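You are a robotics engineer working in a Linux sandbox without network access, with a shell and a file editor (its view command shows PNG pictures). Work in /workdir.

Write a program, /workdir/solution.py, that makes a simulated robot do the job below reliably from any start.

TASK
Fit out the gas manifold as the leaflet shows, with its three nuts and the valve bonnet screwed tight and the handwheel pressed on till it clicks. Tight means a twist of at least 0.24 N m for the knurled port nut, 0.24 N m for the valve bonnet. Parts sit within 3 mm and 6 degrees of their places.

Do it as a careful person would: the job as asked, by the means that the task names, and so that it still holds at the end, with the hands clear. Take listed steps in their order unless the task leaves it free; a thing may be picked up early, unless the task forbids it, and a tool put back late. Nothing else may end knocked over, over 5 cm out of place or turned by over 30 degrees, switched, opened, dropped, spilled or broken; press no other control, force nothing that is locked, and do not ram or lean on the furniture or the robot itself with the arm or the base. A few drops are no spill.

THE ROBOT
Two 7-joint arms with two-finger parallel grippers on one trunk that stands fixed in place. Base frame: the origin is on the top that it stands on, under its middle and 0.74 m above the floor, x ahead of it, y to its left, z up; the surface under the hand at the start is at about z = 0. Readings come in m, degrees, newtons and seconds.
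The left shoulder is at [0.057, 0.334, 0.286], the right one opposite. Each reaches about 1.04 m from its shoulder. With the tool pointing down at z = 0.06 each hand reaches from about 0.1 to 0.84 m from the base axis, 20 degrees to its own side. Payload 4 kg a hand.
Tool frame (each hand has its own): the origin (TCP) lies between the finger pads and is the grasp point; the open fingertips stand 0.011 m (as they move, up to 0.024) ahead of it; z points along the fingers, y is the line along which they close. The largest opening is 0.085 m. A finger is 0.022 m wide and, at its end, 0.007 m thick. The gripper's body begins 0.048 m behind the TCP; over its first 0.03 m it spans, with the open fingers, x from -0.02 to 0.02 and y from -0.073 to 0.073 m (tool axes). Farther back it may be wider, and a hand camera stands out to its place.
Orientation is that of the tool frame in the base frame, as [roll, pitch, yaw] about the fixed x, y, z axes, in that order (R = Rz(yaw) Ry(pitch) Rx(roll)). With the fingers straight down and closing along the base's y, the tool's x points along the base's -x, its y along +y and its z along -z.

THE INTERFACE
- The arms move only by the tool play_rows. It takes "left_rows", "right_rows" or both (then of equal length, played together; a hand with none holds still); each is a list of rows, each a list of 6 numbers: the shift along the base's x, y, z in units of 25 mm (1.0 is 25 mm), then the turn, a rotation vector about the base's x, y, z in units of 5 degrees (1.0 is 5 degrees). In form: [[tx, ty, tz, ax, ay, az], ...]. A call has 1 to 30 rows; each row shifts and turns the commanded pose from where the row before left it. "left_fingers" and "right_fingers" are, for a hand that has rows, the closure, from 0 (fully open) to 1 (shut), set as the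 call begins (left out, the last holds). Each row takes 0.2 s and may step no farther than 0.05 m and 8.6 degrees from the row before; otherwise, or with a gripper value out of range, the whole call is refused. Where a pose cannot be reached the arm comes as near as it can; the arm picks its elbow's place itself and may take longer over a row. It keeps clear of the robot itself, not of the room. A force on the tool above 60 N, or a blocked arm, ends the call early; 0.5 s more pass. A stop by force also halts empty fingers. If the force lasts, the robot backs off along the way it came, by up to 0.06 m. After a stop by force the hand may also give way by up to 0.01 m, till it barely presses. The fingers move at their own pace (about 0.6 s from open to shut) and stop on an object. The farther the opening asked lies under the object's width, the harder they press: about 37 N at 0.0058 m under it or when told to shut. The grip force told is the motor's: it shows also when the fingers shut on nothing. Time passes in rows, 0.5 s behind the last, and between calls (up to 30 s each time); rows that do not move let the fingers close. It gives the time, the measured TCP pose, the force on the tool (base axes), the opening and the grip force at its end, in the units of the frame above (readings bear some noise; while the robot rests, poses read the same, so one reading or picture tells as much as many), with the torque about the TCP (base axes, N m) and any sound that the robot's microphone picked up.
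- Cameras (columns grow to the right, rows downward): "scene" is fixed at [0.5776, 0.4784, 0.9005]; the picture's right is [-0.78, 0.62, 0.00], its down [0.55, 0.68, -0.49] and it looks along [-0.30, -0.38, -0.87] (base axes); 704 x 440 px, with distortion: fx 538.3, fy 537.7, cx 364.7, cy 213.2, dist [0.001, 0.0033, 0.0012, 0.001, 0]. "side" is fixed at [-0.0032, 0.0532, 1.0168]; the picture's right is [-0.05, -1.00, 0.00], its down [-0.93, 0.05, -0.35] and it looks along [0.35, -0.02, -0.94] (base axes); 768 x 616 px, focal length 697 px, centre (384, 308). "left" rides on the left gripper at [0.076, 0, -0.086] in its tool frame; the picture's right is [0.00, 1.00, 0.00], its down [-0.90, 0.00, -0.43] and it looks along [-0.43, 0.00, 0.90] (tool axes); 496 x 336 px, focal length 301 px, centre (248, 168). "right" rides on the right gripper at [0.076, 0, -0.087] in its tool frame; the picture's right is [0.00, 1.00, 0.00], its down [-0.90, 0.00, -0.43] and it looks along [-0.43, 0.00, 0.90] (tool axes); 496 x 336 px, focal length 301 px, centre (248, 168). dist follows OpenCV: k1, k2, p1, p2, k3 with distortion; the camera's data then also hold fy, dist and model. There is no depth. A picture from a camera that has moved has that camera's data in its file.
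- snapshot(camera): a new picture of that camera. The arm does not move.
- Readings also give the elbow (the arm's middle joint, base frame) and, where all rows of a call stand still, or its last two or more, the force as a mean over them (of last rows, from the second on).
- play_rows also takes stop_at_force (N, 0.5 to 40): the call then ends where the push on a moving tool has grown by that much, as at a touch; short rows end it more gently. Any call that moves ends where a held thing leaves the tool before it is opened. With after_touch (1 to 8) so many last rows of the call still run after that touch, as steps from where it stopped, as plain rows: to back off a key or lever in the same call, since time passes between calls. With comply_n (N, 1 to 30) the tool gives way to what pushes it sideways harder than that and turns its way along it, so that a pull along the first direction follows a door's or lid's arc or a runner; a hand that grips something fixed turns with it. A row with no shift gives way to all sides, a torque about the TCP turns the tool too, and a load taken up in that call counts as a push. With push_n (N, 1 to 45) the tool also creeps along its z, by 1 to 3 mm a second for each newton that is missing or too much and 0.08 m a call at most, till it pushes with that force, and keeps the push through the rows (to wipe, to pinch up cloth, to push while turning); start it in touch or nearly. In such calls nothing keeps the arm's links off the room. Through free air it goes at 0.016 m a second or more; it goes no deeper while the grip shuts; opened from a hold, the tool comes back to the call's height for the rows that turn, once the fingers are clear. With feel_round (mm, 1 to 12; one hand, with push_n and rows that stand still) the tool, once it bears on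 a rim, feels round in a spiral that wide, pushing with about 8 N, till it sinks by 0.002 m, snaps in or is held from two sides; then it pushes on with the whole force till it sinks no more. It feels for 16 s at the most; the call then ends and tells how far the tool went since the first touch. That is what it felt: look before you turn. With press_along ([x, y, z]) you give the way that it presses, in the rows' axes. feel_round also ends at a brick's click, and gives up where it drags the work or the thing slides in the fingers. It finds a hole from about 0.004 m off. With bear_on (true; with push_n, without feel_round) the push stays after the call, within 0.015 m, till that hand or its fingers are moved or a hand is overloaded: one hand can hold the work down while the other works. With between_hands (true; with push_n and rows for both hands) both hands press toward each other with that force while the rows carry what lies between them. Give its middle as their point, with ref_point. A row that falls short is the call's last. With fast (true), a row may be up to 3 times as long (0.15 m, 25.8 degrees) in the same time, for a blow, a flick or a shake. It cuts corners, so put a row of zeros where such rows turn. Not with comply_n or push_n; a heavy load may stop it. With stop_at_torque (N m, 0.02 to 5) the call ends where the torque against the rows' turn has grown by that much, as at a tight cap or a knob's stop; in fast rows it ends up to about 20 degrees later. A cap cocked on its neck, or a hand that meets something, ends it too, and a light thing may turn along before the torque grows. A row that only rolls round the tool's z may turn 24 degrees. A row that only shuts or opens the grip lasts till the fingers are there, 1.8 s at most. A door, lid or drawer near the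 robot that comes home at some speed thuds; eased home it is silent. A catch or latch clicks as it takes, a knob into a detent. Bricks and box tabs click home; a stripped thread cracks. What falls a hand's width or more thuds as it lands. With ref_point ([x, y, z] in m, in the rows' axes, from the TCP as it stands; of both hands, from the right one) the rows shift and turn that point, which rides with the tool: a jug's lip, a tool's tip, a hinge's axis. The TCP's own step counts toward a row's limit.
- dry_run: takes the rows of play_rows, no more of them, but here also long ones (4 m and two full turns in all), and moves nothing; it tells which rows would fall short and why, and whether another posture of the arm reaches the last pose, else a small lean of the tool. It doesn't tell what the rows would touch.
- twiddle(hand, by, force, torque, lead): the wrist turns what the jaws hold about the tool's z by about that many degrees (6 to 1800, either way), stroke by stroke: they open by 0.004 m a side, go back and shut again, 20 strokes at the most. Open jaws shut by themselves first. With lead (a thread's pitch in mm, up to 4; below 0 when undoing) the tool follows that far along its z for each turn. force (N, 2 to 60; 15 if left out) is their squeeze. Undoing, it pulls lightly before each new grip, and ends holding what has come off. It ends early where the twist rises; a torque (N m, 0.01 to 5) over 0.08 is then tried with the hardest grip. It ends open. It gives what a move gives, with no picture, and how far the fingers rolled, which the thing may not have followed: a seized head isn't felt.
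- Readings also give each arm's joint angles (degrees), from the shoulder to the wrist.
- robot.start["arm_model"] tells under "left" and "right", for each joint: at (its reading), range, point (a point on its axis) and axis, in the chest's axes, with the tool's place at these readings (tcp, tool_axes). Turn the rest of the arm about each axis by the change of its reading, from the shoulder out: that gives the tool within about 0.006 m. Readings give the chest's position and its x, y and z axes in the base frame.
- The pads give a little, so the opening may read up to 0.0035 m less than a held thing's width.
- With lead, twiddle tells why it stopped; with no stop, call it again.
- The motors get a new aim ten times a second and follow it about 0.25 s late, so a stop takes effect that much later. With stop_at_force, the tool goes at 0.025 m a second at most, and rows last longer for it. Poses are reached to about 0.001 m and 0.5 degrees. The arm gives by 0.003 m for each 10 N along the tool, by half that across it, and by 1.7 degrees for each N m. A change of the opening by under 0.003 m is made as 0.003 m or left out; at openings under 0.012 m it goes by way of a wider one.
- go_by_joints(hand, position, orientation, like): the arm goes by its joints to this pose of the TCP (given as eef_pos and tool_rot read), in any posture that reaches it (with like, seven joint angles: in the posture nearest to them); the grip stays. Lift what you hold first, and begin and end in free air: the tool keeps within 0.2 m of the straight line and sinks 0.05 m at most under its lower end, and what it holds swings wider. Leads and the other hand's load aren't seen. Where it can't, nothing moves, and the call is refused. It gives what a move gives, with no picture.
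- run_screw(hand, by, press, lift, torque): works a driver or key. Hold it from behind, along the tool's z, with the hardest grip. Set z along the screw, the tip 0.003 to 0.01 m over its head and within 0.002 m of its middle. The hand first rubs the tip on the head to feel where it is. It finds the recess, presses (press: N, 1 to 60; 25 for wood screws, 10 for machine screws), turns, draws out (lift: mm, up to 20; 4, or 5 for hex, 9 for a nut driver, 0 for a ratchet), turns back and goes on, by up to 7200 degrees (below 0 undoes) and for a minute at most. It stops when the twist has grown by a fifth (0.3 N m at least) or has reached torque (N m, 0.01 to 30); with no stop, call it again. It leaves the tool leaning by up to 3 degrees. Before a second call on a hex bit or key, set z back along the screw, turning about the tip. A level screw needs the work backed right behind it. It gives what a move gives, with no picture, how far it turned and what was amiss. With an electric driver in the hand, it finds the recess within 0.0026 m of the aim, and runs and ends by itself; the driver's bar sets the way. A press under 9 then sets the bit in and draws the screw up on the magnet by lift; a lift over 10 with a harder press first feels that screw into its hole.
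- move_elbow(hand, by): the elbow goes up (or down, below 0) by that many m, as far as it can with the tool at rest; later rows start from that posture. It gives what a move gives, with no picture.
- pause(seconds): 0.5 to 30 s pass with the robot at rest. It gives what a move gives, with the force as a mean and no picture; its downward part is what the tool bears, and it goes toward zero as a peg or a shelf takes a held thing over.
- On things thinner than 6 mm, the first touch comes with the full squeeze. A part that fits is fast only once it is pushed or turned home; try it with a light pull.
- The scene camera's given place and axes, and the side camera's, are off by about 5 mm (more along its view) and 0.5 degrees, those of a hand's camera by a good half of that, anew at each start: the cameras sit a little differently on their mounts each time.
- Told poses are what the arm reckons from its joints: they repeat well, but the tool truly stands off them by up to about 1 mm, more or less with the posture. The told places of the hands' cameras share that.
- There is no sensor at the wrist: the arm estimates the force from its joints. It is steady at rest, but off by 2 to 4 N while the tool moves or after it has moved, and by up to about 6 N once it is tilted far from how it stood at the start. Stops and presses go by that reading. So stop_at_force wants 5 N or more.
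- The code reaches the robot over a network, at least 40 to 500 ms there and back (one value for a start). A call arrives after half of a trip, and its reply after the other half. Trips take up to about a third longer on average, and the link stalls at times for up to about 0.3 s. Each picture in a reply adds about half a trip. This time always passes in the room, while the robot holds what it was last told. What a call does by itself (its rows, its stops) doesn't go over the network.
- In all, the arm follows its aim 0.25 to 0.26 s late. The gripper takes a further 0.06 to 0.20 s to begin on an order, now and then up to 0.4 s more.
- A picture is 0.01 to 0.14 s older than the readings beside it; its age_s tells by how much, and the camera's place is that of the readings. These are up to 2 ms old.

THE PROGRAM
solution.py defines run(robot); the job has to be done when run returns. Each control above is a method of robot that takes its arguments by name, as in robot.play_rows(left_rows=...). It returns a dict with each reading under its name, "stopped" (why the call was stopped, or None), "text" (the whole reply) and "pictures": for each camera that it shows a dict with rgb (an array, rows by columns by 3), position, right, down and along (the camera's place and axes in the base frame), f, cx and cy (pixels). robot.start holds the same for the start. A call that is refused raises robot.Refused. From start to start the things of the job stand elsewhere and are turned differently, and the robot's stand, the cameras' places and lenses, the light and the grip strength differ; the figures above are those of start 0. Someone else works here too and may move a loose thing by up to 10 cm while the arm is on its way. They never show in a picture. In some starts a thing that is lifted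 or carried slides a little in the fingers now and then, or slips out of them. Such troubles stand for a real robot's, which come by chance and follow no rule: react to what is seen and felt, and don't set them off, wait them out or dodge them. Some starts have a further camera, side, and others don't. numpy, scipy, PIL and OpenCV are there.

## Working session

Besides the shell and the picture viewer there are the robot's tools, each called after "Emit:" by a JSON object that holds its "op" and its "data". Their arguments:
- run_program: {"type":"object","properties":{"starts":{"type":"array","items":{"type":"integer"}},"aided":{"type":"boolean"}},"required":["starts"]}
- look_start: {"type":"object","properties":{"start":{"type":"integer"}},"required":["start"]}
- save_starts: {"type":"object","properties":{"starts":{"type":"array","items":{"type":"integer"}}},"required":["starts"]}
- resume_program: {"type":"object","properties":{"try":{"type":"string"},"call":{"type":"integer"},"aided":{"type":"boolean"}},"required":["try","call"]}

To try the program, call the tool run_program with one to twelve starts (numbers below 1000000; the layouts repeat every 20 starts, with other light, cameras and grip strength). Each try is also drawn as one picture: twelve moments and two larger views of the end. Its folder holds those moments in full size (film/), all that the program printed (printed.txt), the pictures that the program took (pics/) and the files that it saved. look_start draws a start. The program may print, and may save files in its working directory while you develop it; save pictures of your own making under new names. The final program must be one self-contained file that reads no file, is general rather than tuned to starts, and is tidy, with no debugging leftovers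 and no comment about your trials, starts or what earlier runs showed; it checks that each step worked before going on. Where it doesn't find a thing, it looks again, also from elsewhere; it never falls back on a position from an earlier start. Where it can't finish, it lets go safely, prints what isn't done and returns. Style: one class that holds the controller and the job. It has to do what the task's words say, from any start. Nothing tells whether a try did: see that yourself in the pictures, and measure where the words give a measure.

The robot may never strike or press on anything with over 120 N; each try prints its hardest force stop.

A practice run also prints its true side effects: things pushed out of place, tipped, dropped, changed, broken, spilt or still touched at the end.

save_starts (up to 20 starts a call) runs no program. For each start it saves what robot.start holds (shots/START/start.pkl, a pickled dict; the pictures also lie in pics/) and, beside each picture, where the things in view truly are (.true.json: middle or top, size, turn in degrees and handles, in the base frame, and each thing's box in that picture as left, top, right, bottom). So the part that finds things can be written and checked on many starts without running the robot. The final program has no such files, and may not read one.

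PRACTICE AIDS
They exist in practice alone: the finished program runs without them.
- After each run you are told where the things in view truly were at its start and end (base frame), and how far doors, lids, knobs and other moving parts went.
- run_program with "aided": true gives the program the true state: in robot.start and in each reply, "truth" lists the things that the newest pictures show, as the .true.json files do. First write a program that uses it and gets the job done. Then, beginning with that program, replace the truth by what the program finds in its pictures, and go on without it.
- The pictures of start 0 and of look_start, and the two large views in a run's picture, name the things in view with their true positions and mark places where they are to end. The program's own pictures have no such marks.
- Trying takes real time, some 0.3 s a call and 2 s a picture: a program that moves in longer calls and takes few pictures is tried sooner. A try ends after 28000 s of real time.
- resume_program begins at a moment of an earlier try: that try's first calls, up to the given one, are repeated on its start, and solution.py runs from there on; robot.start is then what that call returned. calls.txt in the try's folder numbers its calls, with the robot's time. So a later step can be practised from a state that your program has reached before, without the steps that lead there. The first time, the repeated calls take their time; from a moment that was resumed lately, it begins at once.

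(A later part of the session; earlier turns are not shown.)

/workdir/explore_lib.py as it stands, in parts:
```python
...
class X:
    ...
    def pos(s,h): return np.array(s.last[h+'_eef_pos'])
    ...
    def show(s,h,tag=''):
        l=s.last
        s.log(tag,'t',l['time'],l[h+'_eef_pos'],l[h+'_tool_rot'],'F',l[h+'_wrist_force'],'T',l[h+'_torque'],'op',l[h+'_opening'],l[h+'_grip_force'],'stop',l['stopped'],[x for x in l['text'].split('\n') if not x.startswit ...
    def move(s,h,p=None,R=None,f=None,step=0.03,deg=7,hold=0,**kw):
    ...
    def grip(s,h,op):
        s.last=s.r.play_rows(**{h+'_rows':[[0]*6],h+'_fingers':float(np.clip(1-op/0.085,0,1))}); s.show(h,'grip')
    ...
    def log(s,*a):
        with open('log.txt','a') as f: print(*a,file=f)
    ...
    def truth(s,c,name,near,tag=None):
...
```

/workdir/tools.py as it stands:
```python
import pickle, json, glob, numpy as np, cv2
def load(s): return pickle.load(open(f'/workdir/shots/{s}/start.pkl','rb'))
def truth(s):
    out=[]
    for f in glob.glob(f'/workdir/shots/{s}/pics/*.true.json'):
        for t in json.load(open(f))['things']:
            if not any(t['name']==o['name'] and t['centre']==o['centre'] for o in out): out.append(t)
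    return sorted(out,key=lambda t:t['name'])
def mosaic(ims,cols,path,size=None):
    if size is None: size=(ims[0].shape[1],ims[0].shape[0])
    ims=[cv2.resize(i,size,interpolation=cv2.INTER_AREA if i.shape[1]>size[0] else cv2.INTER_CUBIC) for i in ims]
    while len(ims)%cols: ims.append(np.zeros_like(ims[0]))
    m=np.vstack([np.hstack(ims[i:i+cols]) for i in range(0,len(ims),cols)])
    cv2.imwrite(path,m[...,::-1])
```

View /workdir/tmp/a.png

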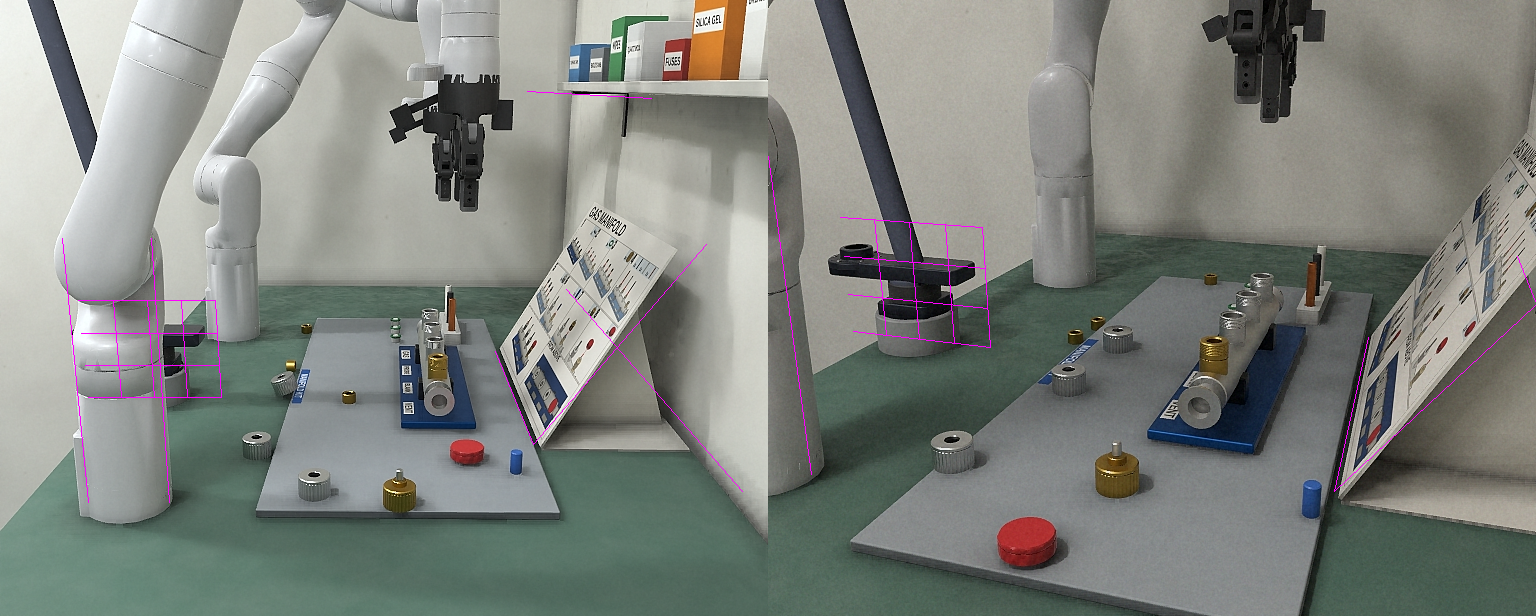

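Emit:
{"op": "resume_program", "data": {"try": "005_start0", "call": 146, "aided": true}}

```text
start 0: the program ran to its end; ended at 296 s after 42 calls; force stops 0; side effects: none; picture: runs/006_start0/film.png
truly, at the start (base frame, m): seal ring middle [0.36, 0.37, 0.021], turned -90.0 degrees; brass ferrule middle [0.234, 0.398, 0.017], turned 16.0 degrees; copper inlet pipe middle [0.46, 0.268, 0.049], turned -90.0 degrees; seal ring middle [0.36, 0.315, 0.021], turned -90.0 degrees; brass ferrule middle [0.317, 0.395, 0.017], turned -88.0 degrees; ceramic probe tube middle [0.46, 0.372, 0.049], turned -90.0 degrees; seal ring middle [0.36, 0.26, 0.021], turned -90.0 degrees; brass ferrule middle [0.172, 0.146, 0.007], turned 53.0 degrees; blanking rod middle [0.46, 0.32, 0.049], turned -90.0 degrees; valve poppet middle [0.331, -0.313, 0.024], turned -156.0 degrees; knurled port nut middle [0.186, -0.267, 0.017], turned -131.0 degrees; knurled port nut middle [0.25, 0.097, 0.022], turned 75.0 degrees; knurled port nut middle [0.281, -0.332, 0.022], turned -139.0 degrees; valve bonnet middle [0.465, -0.257, 0.031], turned -144.0 degrees; valve handwheel middle [0.378, -0.325, 0.019], turned 12.0 degrees; gas manifold middle [0.415, 0.03, 0.054], turned -90.0 degrees
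truly, at the end (base frame, m): seal ring middle [0.36, 0.37, 0.021], turned -90.0 degrees; brass ferrule middle [0.234, 0.398, 0.017], turned 16.0 degrees; copper inlet pipe middle [0.415, 0.15, 0.111], turned -90.0 degrees; seal ring middle [0.36, 0.315, 0.021], turned -90.0 degrees; brass ferrule middle [0.415, 0.15, 0.103], turned -87.0 degrees; ceramic probe tube middle [0.46, 0.372, 0.049], turned -90.0 degrees; seal ring middle [0.415, 0.15, 0.094], turned -91.0 degrees; brass ferrule middle [0.172, 0.146, 0.007], turned 53.0 degrees; blanking rod middle [0.46, 0.32, 0.049], turned -90.0 degrees; valve poppet middle [0.331, -0.313, 0.024], turned -156.0 degrees; knurled port nut middle [0.186, -0.267, 0.017], turned -131.0 degrees; knurled port nut middle [0.415, 0.15, 0.102], turned 56.0 degrees; knurled port nut middle [0.281, -0.332, 0.022], turned -139.0 degrees; valve bonnet middle [0.465, -0.257, 0.031], turned -144.0 degrees; valve handwheel middle [0.378, -0.325, 0.019], turned 12.0 degrees; gas manifold middle [0.415, 0.03, 0.054], turned -90.0 degrees
```

```bash
cd /workdir; cat runs/006_start0/log.txt | cut -c1-200 | sed 's/None None//'
```

```text
twiddle t 260.9 [0.415, 0.1499, 0.1187] [179.4, -0.1, 14.3] F [-1.0, -0.4, -0.3] T [0.07, -0.15, 0.0] op 0.0538 0.1 stop None ['fingers rolled: 345.0', 'strokes: 4']
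TRUTH a knurled port nut [0.415, 0.15, 0.102] [0.09, 0.114] 0 91.0
back t 263.1 [0.4153, 0.1499, 0.1182] [179.2, -0.2, 74.6] F [0.3, -0.3, 1.4] T [-0.06, 0.13, 0.11] op 0.0538 0.1 stop None []
grip t 264.9 [0.4149, 0.1497, 0.1183] [179.2, -0.2, 74.5] F [0.3, -0.1, 1.2] T [0.05, 0.17, -0.01] op 0.0359 36.6 stop None []
0 [179.3, -0.2, 72.5] [-0.07, 0.15, -0.05] [-0.1, -0.4, 0.2] [(89.0, 0.102)] 
1 [179.3, -0.3, 70.4] [0.18, 0.2, -0.03] [1.3, -0.4, 0.2] [(87.0, 0.102)] 
2 [179.4, -0.3, 68.7] [-0.07, -0.19, 0.03] [-0.2, 0.7, 1.3] [(85.0, 0.102)] 
3 [179.4, -0.2, 66.3] [0.28, 0.25, 0.03] [0.7, -0.2, 0.5] [(82.0, 0.102)] 
4 [179.4, -0.2, 64.6] [0.04, -0.12, 0.06] [0.1, -0.1, 1.4] [(81.0, 0.102)] 
5 [179.4, -0.2, 62.4] [0.2, 0.17, 0.13] [-1.2, -1.1, 1.6] [(79.0, 0.102)] 
6 [179.4, -0.2, 60.5] [0.07, -0.19, 0.12] [-1.3, -0.5, 1.5] [(77.0, 0.102)] 
7 [179.3, -0.1, 58.3] [0.34, 0.3, 0.04] [-1.0, -0.5, 1.3] [(75.0, 0.102)] 
8 [179.4, -0.1, 56.8] [-0.05, -0.18, 0.21] [-0.7, -0.3, 1.2] [(73.0, 0.102)] 
9 [179.3, -0.1, 54.7] [0.47, 0.14, 0.1] [-0.7, -1.0, 1.0] [(71.0, 0.102)] 
10 [179.4, -0.1, 52.7] [-0.1, -0.4, 0.14] [-2.1, 0.0, 1.3] [(69.0, 0.102)] 
11 [179.4, -0.1, 50.9] [0.06, -0.1, 0.13] [-1.8, 1.2, 0.7] [(67.0, 0.102)] 
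12 [179.4, -0.1, 48.7] [0.09, 0.06, 0.06] [-1.7, -0.2, 0.9] [(65.0, 0.102)] 
13 [179.4, 0.0, 47.0] [-0.13, -0.09, 0.32] [-1.5, -0.5, 0.8] [(64.0, 0.102)] 
14 [179.3, 0.1, 45.0] [0.05, 0.08, 0.25] [-1.3, -1.5, 0.9] [(63.0, 0.102)] 
15 [179.5, 0.1, 43.0] [0.19, -0.05, 0.17] [-1.5, -1.0, 0.8] [(63.0, 0.102)] 
16 [179.3, 0.1, 41.2] [0.2, -0.02, 0.22] [-0.3, -1.2, 0.8] [(62.0, 0.102)] 
17 [179.3, 0.1, 38.9] [0.13, 0.08, 0.14] [-0.6, -1.1, 0.7] [(62.0, 0.102)] 
18 [179.4, -0.3, 36.7] [0.47, 0.21, 0.04] [-0.4, -0.3, -0.1] [(61.0, 0.102)] 
19 [179.4, 0.1, 34.8] [-0.01, -0.11, 0.24] [-1.4, -0.4, -1.1] [(60.0, 0.102)] 
20 [179.5, 0.0, 33.2] [0.23, -0.06, 0.38] [-1.1, -1.1, -1.2] [(60.0, 0.102)] 
21 [179.4, -0.1, 31.4] [0.44, 0.03, 0.27] [-0.3, -1.6, 0.0] [(59.0, 0.102)] 
22 [179.5, -0.1, 28.9] [0.06, -0.13, 0.28] [-0.7, -1.0, 0.6] [(58.0, 0.102)] 
23 [179.3, -0.2, 26.9] [0.31, 0.1, 0.34] [0.1, -1.9, 0.9] [(58.0, 0.102)] 
24 [179.5, -0.1, 25.1] [0.08, 0.08, 0.17] [0.5, -0.9, 0.6] [(58.0, 0.102)] 
25 [179.5, -0.1, 23.1] [0.07, -0.04, 0.17] [0.3, -1.0, 0.2] [(58.0, 0.102)] 
26 [179.3, -0.3, 21.0] [0.13, 0.0, 0.05] [-0.8, -0.8, 0.9] [(58.0, 0.102)] 
27 [179.3, 0.0, 18.8] [-0.1, -0.21, 0.15] [-1.2, -0.4, 0.7] [(58.0, 0.102)] 
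28 [179.5, 0.0, 16.8] [0.02, -0.21, 0.23] [-0.4, -0.5, 0.3] [(57.0, 0.102)] 
29 [179.5, -0.2, 15.1] [0.17, -0.09, 0.39] [0.2, -2.7, 2.0] [(57.0, 0.102)] 
30 [179.5, -0.2, 12.9] [0.26, -0.12, 0.29] [-0.2, -3.2, 1.8] [(57.0, 0.102)] 
31 [179.5, 0.2, 11.1] [0.17, -0.18, 0.28] [0.2, -3.0, 1.6] [(57.0, 0.102)] 
32 [179.5, 0.0, 9.0] [0.0, -0.22, 0.5] [0.2, -0.6, 0.6] [(57.0, 0.102)] 
33 [179.4, 0.1, 7.1] [0.16, -0.22, 0.43] [-0.7, -0.9, 0.4] [(57.0, 0.102)] 
34 [179.3, -0.2, 5.1] [0.0, -0.43, 0.29] [-0.8, -1.4, 0.4] [(57.0, 0.102)] 
35 [179.5, 0.0, 3.1] [-0.05, -0.31, 0.48] [-1.3, -0.8, 0.0] [(56.0, 0.102)] 
grip t 296.1 [0.4146, 0.1498, 0.1186] [179.5, 0.0, 2.6] F [-2.0, 0.8, -0.4] T [-0.14, -0.38, -0.01] op 0.0554 0.1 stop None []
TRUTH b knurled port nut [0.415, 0.15, 0.102] [0.09, 0.114] 0 56.0
```

```bash
cd /workdir; cat explore_lib.py > solution.py; cat >> solution.py <<'EOF'
def run(robot):
    x=X(robot); h='right'
    P=np.array([0.415,0.15,0.098])
    def yaw():
        return [t for t in x.last.get('truth',[]) if 'nut' in t['name'] and t['centre'][2]>0.09][0]['yaw']
    def turn(tag,step,n,rows=1,**kw):
        out=[]
        for i in range(n):
            x.last=robot.play_rows(right_rows=[[0,0,0,0,0,-step/5]]*rows,**kw); l=x.last
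            out.append((yaw(),l['right_torque'][2],l['right_opening']))
            if l['stopped'] or 'heard' in l['text']: x.log('   !!',l['stopped'],l.get('heard'))
        o=np.array(out); x.log(tag,'tool',l['right_tool_rot'][2],'meanT',o[:,1].mean().round(3),'sd',o[:,1].std().round(3),'op',o[:,2].min(),o[:,2].max(),'grip',l['right_grip_force'])
        x.log('    ',' '.join(f'{int(a)}:{b:.2f}' for a,b,_ in out))
    def back(deg):
        x.grip(h,0.055); x.last=robot.play_rows(right_rows=[[0,0,0,0,0,deg/50]]*10)
    x.last=robot.twiddle(hand=h,by=310,force=20,lead=1.5); x.show(h,'twiddle')
    back(100)
    turn('free',2,16); turn('freeback',-2,16)
    x.grip(h,0.0)
    turn('ramp1',2,12); turn('ramp2',2,12); turn('ramp3',2,12);turn('ramp4',2,12)
    back(96); x.grip(h,0.0)
    turn('loosen',-2,20)
    back(-40); x.move(h,x.pos(h)+[0,0,-0.012]); x.grip(h,0.0)
    turn('deep1',2,12); turn('deep2',2,12); turn('deep3',2,12)
    back(72); x.grip(h,0.0)
    turn('deep fast',20,1,rows=4)
    back(80); x.grip(h,0.0)
    turn('deep fast',20,1,rows=4)
    back(80); x.grip(h,0.0)
    turn('deep after',2,16)
    x.grip(h,0.055)
    for tq in (0.5,0.7):
        x.last=robot.twiddle(hand=h,by=180,force=60,torque=tq,lead=1.5); x.show(h,'twiddle'); x.truth(h,'nut',P,'b')
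EOF
```

```text
(no output)
```

Emit:
{"op": "resume_program", "data": {"try": "005_start0", "call": 146, "aided": true}}

```text
start 0: the program ran to its end; ended at 452 s after 179 calls; force stops 0; side effects: none; picture: runs/007_start0/film.png
truly, at the start (base frame, m): seal ring middle [0.36, 0.37, 0.021], turned -90.0 degrees; brass ferrule middle [0.234, 0.398, 0.017], turned 16.0 degrees; copper inlet pipe middle [0.46, 0.268, 0.049], turned -90.0 degrees; seal ring middle [0.36, 0.315, 0.021], turned -90.0 degrees; brass ferrule middle [0.317, 0.395, 0.017], turned -88.0 degrees; ceramic probe tube middle [0.46, 0.372, 0.049], turned -90.0 degrees; seal ring middle [0.36, 0.26, 0.021], turned -90.0 degrees; brass ferrule middle [0.172, 0.146, 0.007], turned 53.0 degrees; blanking rod middle [0.46, 0.32, 0.049], turned -90.0 degrees; valve poppet middle [0.331, -0.313, 0.024], turned -156.0 degrees; knurled port nut middle [0.186, -0.267, 0.017], turned -131.0 degrees; knurled port nut middle [0.25, 0.097, 0.022], turned 75.0 degrees; knurled port nut middle [0.281, -0.332, 0.022], turned -139.0 degrees; valve bonnet middle [0.465, -0.257, 0.031], turned -144.0 degrees; valve handwheel middle [0.378, -0.325, 0.019], turned 12.0 degrees; gas manifold middle [0.415, 0.03, 0.054], turned -90.0 degrees
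truly, at the end (base frame, m): seal ring middle [0.36, 0.37, 0.021], turned -90.0 degrees; brass ferrule middle [0.234, 0.398, 0.017], turned 16.0 degrees; copper inlet pipe middle [0.415, 0.15, 0.111], turned -90.0 degrees; seal ring middle [0.36, 0.315, 0.021], turned -90.0 degrees; ceramic probe tube middle [0.46, 0.372, 0.049], turned -90.0 degrees; brass ferrule middle [0.172, 0.146, 0.007], turned 53.0 degrees; blanking rod middle [0.46, 0.32, 0.049], turned -90.0 degrees; valve poppet middle [0.331, -0.313, 0.024], turned -156.0 degrees; knurled port nut middle [0.186, -0.267, 0.017], turned -131.0 degrees; knurled port nut middle [0.415, 0.15, 0.102], turned 49.0 degrees; knurled port nut middle [0.281, -0.332, 0.022], turned -139.0 degrees; valve bonnet middle [0.465, -0.257, 0.031], turned -144.0 degrees; valve handwheel middle [0.378, -0.325, 0.019], turned 12.0 degrees; gas manifold middle [0.415, 0.03, 0.054], turned -90.0 degrees; manifold kit board middle [0.37, 0.03, 0.015], turned -90.0 degrees; manifold leaflet middle [0.64, 0.03, 0.133], turned -90.0 degrees
```

```bash
cd /workdir; cat runs/007_start0/log.txt | grep -v '^grip' | cut -c1-300
```

```text
twiddle t 250.2 [0.4153, 0.15, 0.1188] [-179.5, -0.7, -130.2] F [-1.4, -0.2, 1.1] T [-0.14, -0.21, 0.02] op 0.0538 0.1 stop None ['fingers rolled: 310.0', 'strokes: 3']
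free tool -62.2 meanT -0.003 sd 0.059 op 0.0538 0.0538 grip 0.1
     126:-0.03 126:-0.03 126:0.01 126:0.01 126:-0.05 126:0.00 126:-0.02 126:0.12 126:0.05 126:0.04 126:-0.02 126:-0.08 126:0.09 126:-0.03 126:0.02 126:-0.13
freeback tool -30.2 meanT -0.068 sd 0.062 op 0.0538 0.0538 grip 0.0
     126:-0.12 126:-0.14 126:0.01 126:-0.07 126:-0.12 126:0.03 126:-0.10 126:-0.09 126:0.03 126:-0.09 126:-0.14 126:-0.16 126:-0.03 126:0.02 126:-0.07 126:-0.05
ramp1 tool -54.5 meanT -0.06 sd 0.044 op 0.0355 0.0355 grip 36.9
     125:0.00 122:-0.09 121:-0.03 119:-0.04 116:-0.16 115:-0.03 112:-0.05 111:-0.05 109:-0.09 107:-0.12 105:-0.04 102:-0.02
ramp2 tool -78.3 meanT 0.008 sd 0.078 op 0.0355 0.0355 grip 36.6
     101:0.03 99:-0.06 96:0.05 95:-0.06 93:0.00 91:0.20 89:0.07 87:-0.07 85:0.06 83:-0.09 81:-0.03 79:-0.01
ramp3 tool -101.7 meanT 0.229 sd 0.169 op 0.0355 0.0359 grip 36.2
     77:0.04 75:-0.02 73:0.07 71:0.13 69:0.13 67:0.11 65:0.42 64:0.28 62:0.35 62:0.30 61:0.39 60:0.55
ramp4 tool -126.1 meanT 0.382 sd 0.106 op 0.0355 0.0359 grip 36.9
     59:0.50 59:0.40 59:0.33 59:0.38 59:0.49 59:0.54 58:0.47 58:0.31 58:0.45 58:0.23 57:0.23 57:0.25
loosen tool 9.5 meanT -0.19 sd 0.13 op 0.0355 0.0359 grip 37.0
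     57:-0.28 58:-0.14 58:-0.33 58:-0.30 59:-0.52 61:-0.40 62:-0.34 65:-0.21 66:-0.15 68:-0.14 70:-0.08 72:-0.22 74:-0.13 77:-0.09 78:-0.05 81:-0.05 83:-0.06 85:-0.06 87:-0.06 89:-0.18
move t 339.2 [0.415, 0.1501, 0.1067] [-179.7, -0.5, -30.3] F [-0.4, 0.0, -0.2] T [-0.04, -0.14, 0.03] op 0.055 0.1 stop None []
deep1 tool -53.9 meanT 0.168 sd 0.147 op 0.0355 0.0355 grip 36.4
     86:-0.03 84:-0.11 83:0.08 81:0.12 78:0.16 76:0.07 75:0.24 73:0.27 71:0.16 69:0.31 67:0.34 65:0.41
deep2 tool -77.4 meanT 0.414 sd 0.117 op 0.0355 0.0359 grip 35.7
     64:0.28 62:0.28 60:0.44 60:0.39 60:0.27 60:0.27 59:0.45 59:0.44 59:0.43 59:0.56 58:0.52 57:0.64
deep3 tool -101.6 meanT 0.448 sd 0.166 op 0.0355 0.0359 grip 36.2
     57:0.62 56:0.65 56:0.43 55:0.58 55:0.50 55:0.52 55:0.47 55:0.49 54:0.44 54:0.03 54:0.21 54:0.44
deep fast tool -109.7 meanT 0.63 sd 0.0 op 0.0359 0.0359 grip 36.8
     53:0.63
deep fast tool -109.6 meanT 0.52 sd 0.0 op 0.0355 0.0355 grip 37.1
     53:0.52
deep after tool -61.5 meanT 0.446 sd 0.096 op 0.0355 0.0359 grip 37.1
     53:0.63 53:0.58 52:0.50 52:0.32 52:0.32 52:0.36 52:0.34 52:0.43 52:0.49 52:0.49 51:0.57 51:0.37 51:0.38 51:0.37 51:0.46 51:0.52
twiddle t 421.9 [0.4164, 0.1521, 0.1082] [-179.2, -0.4, -121.5] F [-0.6, -1.5, -0.5] T [0.23, -0.09, 0.0] op 0.0534 0.0 stop None ['fingers rolled: 180.0', 'strokes: 2']
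TRUTH b knurled port nut [0.415, 0.15, 0.102] [0.09, 0.114] 0 50.0
twiddle t 451.4 [0.4156, 0.1517, 0.1102] [-179.7, -0.7, -120.7] F [-1.1, -1.2, 0.0] T [0.06, -0.11, -0.04] op 0.0534 0.0 stop None ['fingers rolled: 180.0', 'strokes: 3']
TRUTH b knurled port nut [0.415, 0.15, 0.102] [0.09, 0.114] 0 49.0
```

```bash
cd /workdir; python3 - <<'EOF'
from tools import *
for s in range(0,20,2):
    d=load(s); print(s,d['left_joint angles'],d['right_joint angles'])
EOF
mkdir -p src; cat > src/00_head.py <<'EOF'
"""Fit out the gas manifold: rings, ferrules, tubes, nuts, poppet, bonnet and handwheel.

Everything is found with the two hand cameras, by fitting models of the round parts to the edges
in the pictures.  Lengths are in metres and angles in degrees.  A tool pose is the array
(x, y, z, heading, pitch): the fingers point down, tipped by pitch about their closing line and
then turned by heading about the vertical.  A body is a kind of thing with a centre and an axis.
"""
import itertools
from types import SimpleNamespace

import cv2
import numpy as np
from scipy.spatial.transform import Rotation

UP = np.array([0.0, 0.0, 1.0])
FINGERS_DOWN = np.diag([-1.0, 1.0, -1.0])

# The robot.
SIDE = {"left": 1, "right": -1}
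OTHER = {"left": "right", "right": "left"}
SHOULDER = {"left": np.array([0.06, 0.33, 0.286]), "right": np.array([0.06, -0.33, 0.286])}
WRIST_TO_TCP = 0.31
FULL_OPENING = 0.085
HALF_PAD = 0.011
CAMERA_PLACE = np.array([0.076, 0.0, -0.0865])
CAMERA_AXES = np.array([[0.0, 1.0, 0.0], [-0.9027, 0.0, -0.4303], [-0.4303, 0.0, 0.9027]])
EASY_HEADING = 40.0
TRAVEL_HEIGHT = 0.20

# The kit, in the frame of the manifold: origin on the bench under its middle, y along it.
BOARD_TOP = 0.010
PORT_TOP = 0.098
BOARD = ((-0.21, -0.385, 0.0), (0.12, 0.385, BOARD_TOP))
PORTS = {"GAS": 0.12, "PROBE": 0.04, "BLANK": -0.04, "VENT": -0.12}
PEGS = [(-0.055, 0.23), (-0.055, 0.285), (-0.055, 0.34)]
RACK = [(0.045, 0.238), (0.045, 0.29), (0.045, 0.342)]
FIXTURES = [
    ((-0.06, -0.165, 0.0), (0.045, 0.165, 0.02)),   # base plate
    ((-0.022, -0.175, 0.0), (0.022, 0.175, 0.08)),  # main pipe
    ((0.03, 0.215, 0.0), (0.06, 0.365, 0.03)),      # tube rack
    ((0.20, -1.0, 0.43), (0.4, 1.0, 0.7)),          # shelf
    ((0.33, -1.0, 0.0), (0.5, 1.0, 1.0)),           # back wall
    ((-0.6, 0.72, 0.0), (0.5, 1.0, 1.0)),           # side wall
]
LEAFLET_FOOT, LEAFLET_SLOPE, LEAFLET_HALF_WIDTH = 0.127, 59.0, 0.225
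MAST = [((-0.11, -0.05, 0.0), (0.05, 0.05, 0.8)), ((0.0, -0.03, 0.07), (0.088, 0.03, 0.115))]


def unit(vector):
    return vector / np.maximum(np.linalg.norm(vector, axis=-1, keepdims=True), 1e-12)


def turn(axis, degrees):
    return Rotation.from_euler(axis, degrees, degrees=True).as_matrix()


def tool_axes(pose):
    """Columns: the tool's x, y and z in the base frame."""
    return turn("z", pose[3]) @ turn("y", pose[4]) @ FINGERS_DOWN


def shifted(pose, shift):
    return np.r_[pose[:3] + shift, pose[3:]]


def tip_reach(opening):
    """How far the fingertips stand ahead of the TCP at an opening."""
    swing = 0.0376 - (FULL_OPENING - opening) / 2
    return 0.011 + 0.97 * (np.sqrt(0.0571 ** 2 - swing ** 2) - 0.043)


def box_distance(points, box):
    low, high = np.array(box)
    beyond = np.maximum(low - points, points - high)
    return np.linalg.norm(np.maximum(beyond, 0), axis=-1) + np.minimum(beyond.max(axis=-1), 0)

EOF
cat > collect.py <<'EOF'
import pickle
class C:
    def __init__(s,robot):
        s.r=robot; s.last=robot.start; s.aim={}; s.data=[]
        for h in SIDE: s.aim[h]=np.r_[s.last[h+'_eef_pos'],0,0]
    def log(s,*a):
        with open('log.txt','a') as f: print(*a,file=f)
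    def az(s,h,p): d=p[:2]-SHOULDER[h][:2]; return np.degrees(np.arctan2(d[1],d[0]))
    def go(s,h,*poses):
        rows=[]; a=s.aim[h]
        for b in poses:
            b=np.array(b,float)
            n=int(max(1,np.ceil(np.linalg.norm(b[:3]-a[:3])/0.04),np.ceil(np.linalg.norm(b[3:]-a[3:])/7.5)))
            for i in range(n):
                p,q=a+(b-a)*i/n,a+(b-a)*(i+1)/n
                rows.append([float(v) for v in np.r_[(q-p)[:3]/0.025,Rotation.from_matrix(tool_axes(q)@tool_axes(p).T).as_rotvec(degrees=True)/5]])
            a=b
        s.aim[h]=a
        while rows:
            s.last=s.r.play_rows(**{h+'_rows':rows[:30]}); rows=rows[30:]
        l=s.last
        s.log(h,a.round(3),((np.array(l[h+'_eef_pos'])-a[:3])*1000).round(1),l[h+'_joint angles'],l[h+'_elbow'],l['stopped'],[x[:90] for x in l['text'].split('\n') if 'reach' in x])
    def snap(s,h,tag):
        r=s.r.snapshot(camera=h); s.data.append((tag,h,r)); return r
    def camera_pose(s,target,heading,pitch,slant,dist,side=0):
        R=tool_axes([0,0,0,heading,pitch])
        d=turn('z',heading)@turn('x',side)@turn('y',-slant)@(-UP)
        return np.r_[np.array(target)-d*dist-R@CAMERA_PLACE,heading,pitch]
def run(robot):
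    c=C(robot); T={}
    def note(r):
        for t in r['truth']: T[(t['name'],tuple(t['centre']))]=t
    note(robot.start); note(robot.play_rows(left_rows=[[0]*6]))
    M=[np.array(t['centre'])+[-0.1,-0.29,0] for t in T.values() if 'rod' in t['name']][0]+[0.055,0,0]; M[2]=PORT_TOP
    c.data.append(('M',None,M))
    park={h:[0.33,SIDE[h]*0.40,0.26,SIDE[h]*45,0] for h in SIDE}
    c.go('right',park['right'])
    for h in SIDE:
        sd=SIDE[h]
        for i,(x,y) in enumerate([(0.27,0.36),(0.27,0.10),(0.45,0.10),(0.45,0.36)]):
            p=np.array([x,sd*y+M[1],0.0]); 
            c.go(h,c.camera_pose(p,sd*(25 if y>0.2 else 0),20,0,0.36)); note(c.snap(h,'survey'))
        for hd,pt,sl,ds,sw in [(0,0,20,0.20,0),(0,25,0,0.20,0),(90,0,22,0.20,0),(180,0,20,0.20,0),(0,-15,38,0.17,0)]:
            c.go(h,c.camera_pose(M,sd*hd,pt,sl,ds,sw)); c.snap(h,'calib')
        c.go(h,park[h])
    for h in SIDE:
        sd=SIDE[h]; first=True
        for (n,p),t in sorted(T.items(),key=lambda k:k[0][1][1]):
            if 'manif' in n or 'carton' in n or p[2]>0.06: continue
            if (h=='left')!=(p[1]>M[1]-0.02): continue
            if ('ring' in n and abs(p[1]-M[1]-0.285)>0.01) or 'copper' in n or 'ceramic' in n: continue
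            p=np.array(p); hd=c.az(h,p)+sd*40
            d=np.linalg.norm(p[:2]-SHOULDER[h][:2]); pt=0 if d>0.24 else 25
            if np.hypot(*p[:2])<0.2: hd=sd*(0 if pt else -10)+0.0
            z=0.19 if 'rod' not in n else 0.22
            a=c.camera_pose(p,hd,pt,5-pt*0.4,z,0); b=c.camera_pose(p,hd,pt,30-pt*0.6,z,0); e=c.camera_pose(p,hd,pt,15-pt*0.4,z,25*sd if pt else -25*sd)
            if pt: a,b,e=[c.camera_pose(p,hd,pt,*q) for q in [(-20,0.21,0),(0,0.2,0),(-12,0.21,20)]]
            up=lambda q:np.r_[q[:2],max(q[2],0.17),q[3:]]
            c.go(h,up(c.aim[h]),up(a),a); c.snap(h,('part',t))
            c.go(h,e); c.snap(h,('part',t))
            c.go(h,b); c.snap(h,('part',t))
        c.go(h,np.r_[c.aim[h][:2],0.2,c.aim[h][3:]],park[h])
    pickle.dump(c.data,open('data.pkl','wb'))
EOF
cat src/00_head.py collect.py > solution.py
```

```text
0 [-35.5, 22.5, -72.9, 99.3, 22.5, 74.9, 137.9] [25.1, 12.0, -17.5, 81.2, 3.6, 87.4, 137.6]
2 [-6.2, 11.1, -31.0, 92.2, 5.8, 78.3, 154.3] [-33.6, 34.2, -77.9, 80.9, 33.3, 90.8, 138.8]
4 [-15.5, 11.8, -39.8, 98.8, 7.9, 72.3, 153.8] [7.4, 21.9, -32.3, 82.2, 11.7, 79.2, 139.9]
6 [-49.4, 32.6, -88.2, 85.3, 32.6, 93.0, 143.3] [36.2, 14.2, -6.6, 79.8, 1.5, 85.9, 137.3]
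8 [-0.2, 2.4, -13.2, 91.8, 0.6, 85.9, 167.0] [19.8, 23.3, -19.9, 76.5, 7.8, 81.5, 140.7]
10 [1.6, 17.8, -30.7, 92.2, 9.5, 72.5, 146.0] [-33.9, 33.8, -73.6, 86.8, 32.4, 83.6, 139.4]
12 [20.0, 29.9, 47.0, 80.0, -21.8, 79.4, -152.8] [25.8, 26.2, -13.9, 80.0, 6.4, 74.7, 140.2]
14 [7.8, 22.9, -31.6, 86.8, 12.4, 73.7, 139.4] [-40.8, 29.7, -77.8, 82.1, 29.0, 90.8, 145.3]
16 [-26.6, 23.9, -68.8, 91.9, 22.4, 79.6, 135.5] [21.2, 10.1, -19.2, 86.4, 3.3, 84.2, 139.7]
18 [121.8, -32.2, 71.3, 96.3, 30.4, 94.4, 129.0] [35.8, 21.8, 4.5, 69.5, -1.9, 88.7, 148.4]
```

Emit:
{"op": "run_program", "data": {"starts": [1,7], "aided": true}}

```text
start 1: the program ran to its end; ended at 151 s after 108 calls; force stops 0; side effects: none; picture: runs/008_start1/film.png
truly, at the start (base frame, m): seal ring middle [0.36, 0.37, 0.021], turned -90.0 degrees; brass ferrule middle [0.192, 0.349, 0.007], turned -33.0 degrees; copper inlet pipe middle [0.46, 0.268, 0.049], turned -90.0 degrees; seal ring middle [0.36, 0.315, 0.021], turned -90.0 degrees; brass ferrule middle [0.189, 0.123, 0.01], turned 89.0 degrees; ceramic probe tube middle [0.46, 0.372, 0.049], turned -90.0 degrees; seal ring middle [0.36, 0.26, 0.021], turned -90.0 degrees; brass ferrule middle [0.291, -0.037, 0.017], turned -142.0 degrees; blanking rod middle [0.46, 0.32, 0.049], turned -90.0 degrees; valve poppet middle [0.5, -0.264, 0.024], turned -21.0 degrees; knurled port nut middle [0.19, 0.019, 0.017], turned -163.0 degrees; knurled port nut middle [0.182, -0.197, 0.012], turned -105.0 degrees; knurled port nut middle [0.266, -0.323, 0.022], turned -75.0 degrees; valve bonnet middle [0.361, -0.346, 0.031], turned 78.0 degrees; valve handwheel middle [0.445, -0.229, 0.019], turned 76.0 degrees; wool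 carton middle [0.684, -0.07, 0.495], turned -93.0 degrees
truly, at the end (base frame, m): seal ring middle [0.36, 0.37, 0.021], turned -90.0 degrees; brass ferrule middle [0.192, 0.349, 0.007], turned -33.0 degrees; copper inlet pipe middle [0.46, 0.268, 0.049], turned -90.0 degrees; seal ring middle [0.36, 0.315, 0.021], turned -90.0 degrees; brass ferrule middle [0.189, 0.123, 0.01], turned 89.0 degrees; ceramic probe tube middle [0.46, 0.372, 0.049], turned -90.0 degrees; seal ring middle [0.36, 0.26, 0.021], turned -90.0 degrees; brass ferrule middle [0.291, -0.037, 0.017], turned -142.0 degrees; blanking rod middle [0.46, 0.32, 0.049], turned -90.0 degrees; valve poppet middle [0.5, -0.264, 0.024], turned -21.0 degrees; knurled port nut middle [0.19, 0.019, 0.017], turned -163.0 degrees; knurled port nut middle [0.182, -0.197, 0.012], turned -105.0 degrees; knurled port nut middle [0.266, -0.323, 0.022], turned -75.0 degrees; valve bonnet middle [0.361, -0.346, 0.031], turned 78.0 degrees; valve handwheel middle [0.445, -0.229, 0.019], turned 76.0 degrees; tape carton middle [0.684, 0.29, 0.49], turned -88.0 degrees

start 7: the program ran to its end; ended at 156 s after 108 calls; force stops 0; side effects: none; picture: runs/008_start7/film.png
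truly, at the start (base frame, m): seal ring middle [0.36, 0.22, 0.021], turned -90.0 degrees; brass ferrule middle [0.293, 0.249, 0.017], turned 78.0 degrees; copper inlet pipe middle [0.46, 0.118, 0.049], turned -90.0 degrees; seal ring middle [0.36, 0.165, 0.021], turned -90.0 degrees; brass ferrule middle [0.309, 0.197, 0.017], turned 16.0 degrees; ceramic probe tube middle [0.46, 0.222, 0.049], turned -90.0 degrees; seal ring middle [0.36, 0.11, 0.021], turned -90.0 degrees; brass ferrule middle [0.244, -0.032, 0.017], turned -71.0 degrees; blanking rod middle [0.46, 0.17, 0.049], turned -90.0 degrees; valve poppet middle [0.334, -0.418, 0.024], turned 69.0 degrees; knurled port nut middle [0.225, -0.212, 0.022], turned -17.0 degrees; knurled port nut middle [0.217, -0.436, 0.022], turned -90.0 degrees; knurled port nut middle [0.265, -0.082, 0.022], turned 133.0 degrees; valve bonnet middle [0.594, -0.404, 0.015], turned -16.0 degrees; valve handwheel middle [0.5, -0.483, 0.019], turned 159.0 degrees; manifold leaflet middle [0.64, -0.12, 0.133], turned -90.0 degrees
truly, at the end (base frame, m): seal ring middle [0.36, 0.22, 0.021], turned -90.0 degrees; brass ferrule middle [0.293, 0.249, 0.017], turned 78.0 degrees; copper inlet pipe middle [0.46, 0.118, 0.049], turned -90.0 degrees; seal ring middle [0.36, 0.165, 0.021], turned -90.0 degrees; brass ferrule middle [0.309, 0.197, 0.017], turned 16.0 degrees; ceramic probe tube middle [0.46, 0.222, 0.049], turned -90.0 degrees; seal ring middle [0.36, 0.11, 0.021], turned -90.0 degrees; brass ferrule middle [0.244, -0.032, 0.017], turned -71.0 degrees; blanking rod middle [0.46, 0.17, 0.049], turned -90.0 degrees; valve poppet middle [0.334, -0.418, 0.024], turned 69.0 degrees; knurled port nut middle [0.225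, -0.212, 0.022], turned -17.0 degrees; knurled port nut middle [0.217, -0.436, 0.022], turned -90.0 degrees; knurled port nut middle [0.265, -0.082, 0.022], turned 133.0 degrees; valve bonnet middle [0.594, -0.404, 0.015], turned -16.0 degrees; valve handwheel middle [0.5, -0.483, 0.019], turned 159.0 degrees; gas manifold middle [0.415, -0.12, 0.054], turned -90.0 degrees
```

```bash
cd /workdir; ls runs; cat runs/*_start1/log.txt | cut -c1-210 | awk 'NR<22 || /reach/ || !/None/'
```

```text
002_start7
003_start0
004_start0
005_start0
006_start0
007_start0
008_start1
008_start7
right [  0.33  -0.4    0.26 -45.     0.  ] [-0.4 -0.4 -0.1] [-31.6, -0.2, -16.4, 116.1, -0.2, 64.1, 150.2] [0.054, -0.3331, 0.7069] None []
left [ 0.308  0.408  0.253 25.    20.   ] [0.1 0.  0.4] [-72.9, 36.8, -83.5, 105.2, 23.6, 87.9, 135.9] [0.122, 0.5689, 0.627] None []
left [ 0.312  0.13   0.253  0.    20.   ] [ 0.5 -0.6  0.1] [-16.5, 38.4, -75.6, 97.4, 19.9, 83.7, 116.6] [0.3031, 0.413, 0.6189] None []
left [ 0.492  0.13   0.253  0.    20.   ] [ 0.2 -0.6 -0.2] [-4.9, 53.3, -64.9, 61.5, 31.1, 102.5, 130.5] [0.3923, 0.3671, 0.542] None []
left [ 0.488  0.408  0.253 25.    20.   ] [ 0.4 -1.1  0.3] [-42.2, 48.5, -64.2, 71.1, 29.4, 99.5, 137.9] [0.2849, 0.5459, 0.569] None []
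left [0.423 0.03  0.199 0.    0.   ] [ 1.2 -0.1  0.9] [3.8, 42.9, -63.7, 89.2, 39.7, 73.1, 106.7] [0.3421, 0.32, 0.5981] None []
left [ 0.447  0.03   0.187  0.    25.   ] [ 0.5 -0.5  0.7] [6.3, 59.9, -62.6, 62.4, 29.3, 96.1, 121.4] [0.4201, 0.299, 0.5021] None []
left [4.15e-01 3.10e-02 1.97e-01 9.00e+01 0.00e+00] [ 1.2 -0.7  1. ] [15.5, 32.6, -38.6, 91.0, 22.0, 64.3, 30.3] [0.277, 0.277, 0.642] None []
left [4.07e-01 3.00e-02 1.99e-01 1.80e+02 0.00e+00] [ 1.4 -0.4  0.3] [30.3, 27.2, -15.2, 92.8, 8.1, 60.8, -47.9] [0.228, 0.2379, 0.6611] None []
left [  0.406   0.03    0.168   0.    -15.   ] [-0.5 -0.5 -1.1] [11.4, 34.1, -54.7, 107.2, 51.6, 55.1, 88.8] [0.289, 0.292, 0.637] None []
left [ 0.33  0.4   0.26 45.    0.  ] [ 0.  -0.1 -1. ] [-93.6, 9.3, -85.9, 115.0, 10.0, 64.6, 138.7] [0.0449, 0.3911, 0.702] None []
right [  0.308  -0.348   0.253 -25.     20.   ] [-0.4 -0.1 -0.5] [-27.4, 11.6, -20.0, 108.8, -2.2, 79.3, 163.0] [0.1308, -0.373, 0.6983] None []
right [ 0.312 -0.07   0.253  0.    20.   ] [-0.6  0.8  0.1] [11.2, 26.4, -36.4, 92.1, 0.7, 80.1, 133.1] [0.2409, -0.3009, 0.664] None []
right [ 0.492 -0.07   0.253  0.    20.   ] [ 0.5  0.3 -0.9] [12.7, 46.8, -31.6, 55.0, 9.9, 99.2, 141.3] [0.3579, -0.2691, 0.576] None []
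right [  0.488  -0.348   0.253 -25.     20.   ] [ 0.4  1.1 -0.6] [-21.1, 35.5, -25.5, 74.2, 5.3, 91.2, 151.8] [0.284, -0.423, 0.63] None []
right [0.423 0.03  0.199 0.    0.   ] [ 1.1 -0.2 -0.1] [26.6, 36.3, -30.8, 81.3, 19.0, 67.7, 120.0] [0.2829, -0.2248, 0.6268] None []
right [ 0.447  0.03   0.187  0.    25.   ] [ 0.7  0.7 -0.1] [22.2, 55.3, -33.7, 52.9, 9.1, 95.0, 132.0] [0.381, -0.2059, 0.5289] None []
right [ 4.15e-01  2.90e-02  1.97e-01 -9.00e+01  0.00e+00] [ 0.3 -0.1 -0.6] [39.5, 32.3, -8.8, 84.0, 5.1, 64.0, 40.7] [0.2359, -0.1922, 0.642] None []
right [ 4.07e-01  3.00e-02  1.99e-01 -1.80e+02  0.00e+00] [ 0.9  0.5 -0.5] [54.7, 31.5, 14.1, 84.9, -8.0, 64.7, -39.0] [0.192, -0.1531, 0.644] None []
right [  0.406   0.03    0.168   0.    -15.   ] [-0.3  0.2 -0.9] [37.4, 30.4, -23.5, 98.5, 32.4, 49.5, 102.2] [0.231, -0.206, 0.6499] None []
right [  0.33  -0.4    0.26 -45.     0.  ] [-0.4  0.6 -0.8] [-16.9, -0.7, -2.0, 116.7, -0.2, 63.7, 150.0] [0.0541, -0.334, 0.7072] None []
left [ 0.335  0.393  0.101 37.138  0.   ] [ 7.5 -6.   2.7] [-175.4, -19.5, -154.5, 131.7, -15.6, 31.3, 176.0] [0.2011, 0.3009, 0.682] None ['left hand out of reach, approached as far as the arm can: row 3 (row 
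left [ 0.261  0.427  0.094 48.191 25.   ] [ 55.2 -43.   79.5] [-175.6, -19.8, -143.7, 117.0, -16.7, 65.5, 175.6] [0.205, 0.3019, 0.6799] None ['left hand out of reach, approached as far as the arm can: row 6 (r
```

```bash
cd /workdir; python3 - <<'EOF'
from tools import *
for s in range(1,20,2):
    d=load(s); print(s,d['left_joint angles'],d['right_joint angles'])
D=pickle.load(open('runs/008_start7/data.pkl','rb'))
ims=[r['pictures'][h]['rgb'] for t,h,r in D if t in('survey','calib')]
mosaic(ims[:9]+ims[9:12],4,'tmp/a.png',(448,304))
out=[]
for run in ('008_start1','008_start7'):
  for t,h,r in pickle.load(open(f'runs/{run}/data.pkl','rb')):
    if t[0]=='part' and (t[1]['tilt'] or t[1]['name'] in('valve poppet',) or (t[1]['name']=='brass ferrule' and t[1]['centre'][1]<0 and '1' in run)):
        p=r['pictures'][h]; d=np.array(t[1]['centre'])-p['position']; z=d@p['along']; u,v=p['cx']+p['f']*(d@p['right'])/z,p['cy']+p['f']*(d@p['down'])/z
        out.append(cv2.getRectSubPix(p['rgb'],(90,90),(u,v)))
mosaic(out,6,'tmp/b.png',(270,270))
EOF
```

```text
1 [-49.7, 36.0, -84.3, 97.7, 36.4, 80.4, 139.6] [3.0, 21.8, -37.6, 82.1, 13.2, 80.6, 139.3]
3 [-22.7, 15.5, -33.5, 94.6, 8.8, 72.7, 167.2] [19.1, 22.7, -19.8, 77.2, 7.6, 81.4, 141.4]
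5 [-59.5, 34.5, -96.0, 91.1, 34.3, 92.5, 143.8] [33.3, 15.2, -11.1, 82.0, 2.8, 83.0, 135.6]
7 [-5.6, 17.2, -39.4, 88.6, 11.0, 78.2, 145.2] [-32.0, 33.2, -69.5, 88.7, 31.4, 80.0, 140.0]
9 [-16.3, 12.6, -40.9, 100.7, 8.7, 69.9, 153.1] [3.4, 21.8, -37.5, 80.8, 13.2, 81.8, 139.2]
11 [3.2, 0.6, -7.3, 94.3, 0.1, 85.0, 169.5] [0.8, 21.6, -38.7, 85.4, 13.6, 77.8, 139.5]
13 [22.4, 27.6, 58.5, 86.3, -23.7, 79.3, -142.5] [51.0, 22.1, 5.1, 74.5, -1.9, 83.6, 133.9]
15 [22.1, 23.8, 39.4, 87.3, -15.4, 74.4, -161.1] [19.3, 26.1, -22.5, 80.7, 10.1, 75.3, 137.7]
17 [16.1, 17.3, 34.1, 87.3, -9.8, 78.3, -161.3] [24.7, 23.8, -15.8, 65.2, 6.3, 91.8, 141.0]
19 [-46.1, 29.5, -74.4, 95.9, 29.1, 77.2, 146.9] [17.1, 22.8, -22.3, 78.4, 8.6, 80.5, 140.8]
```

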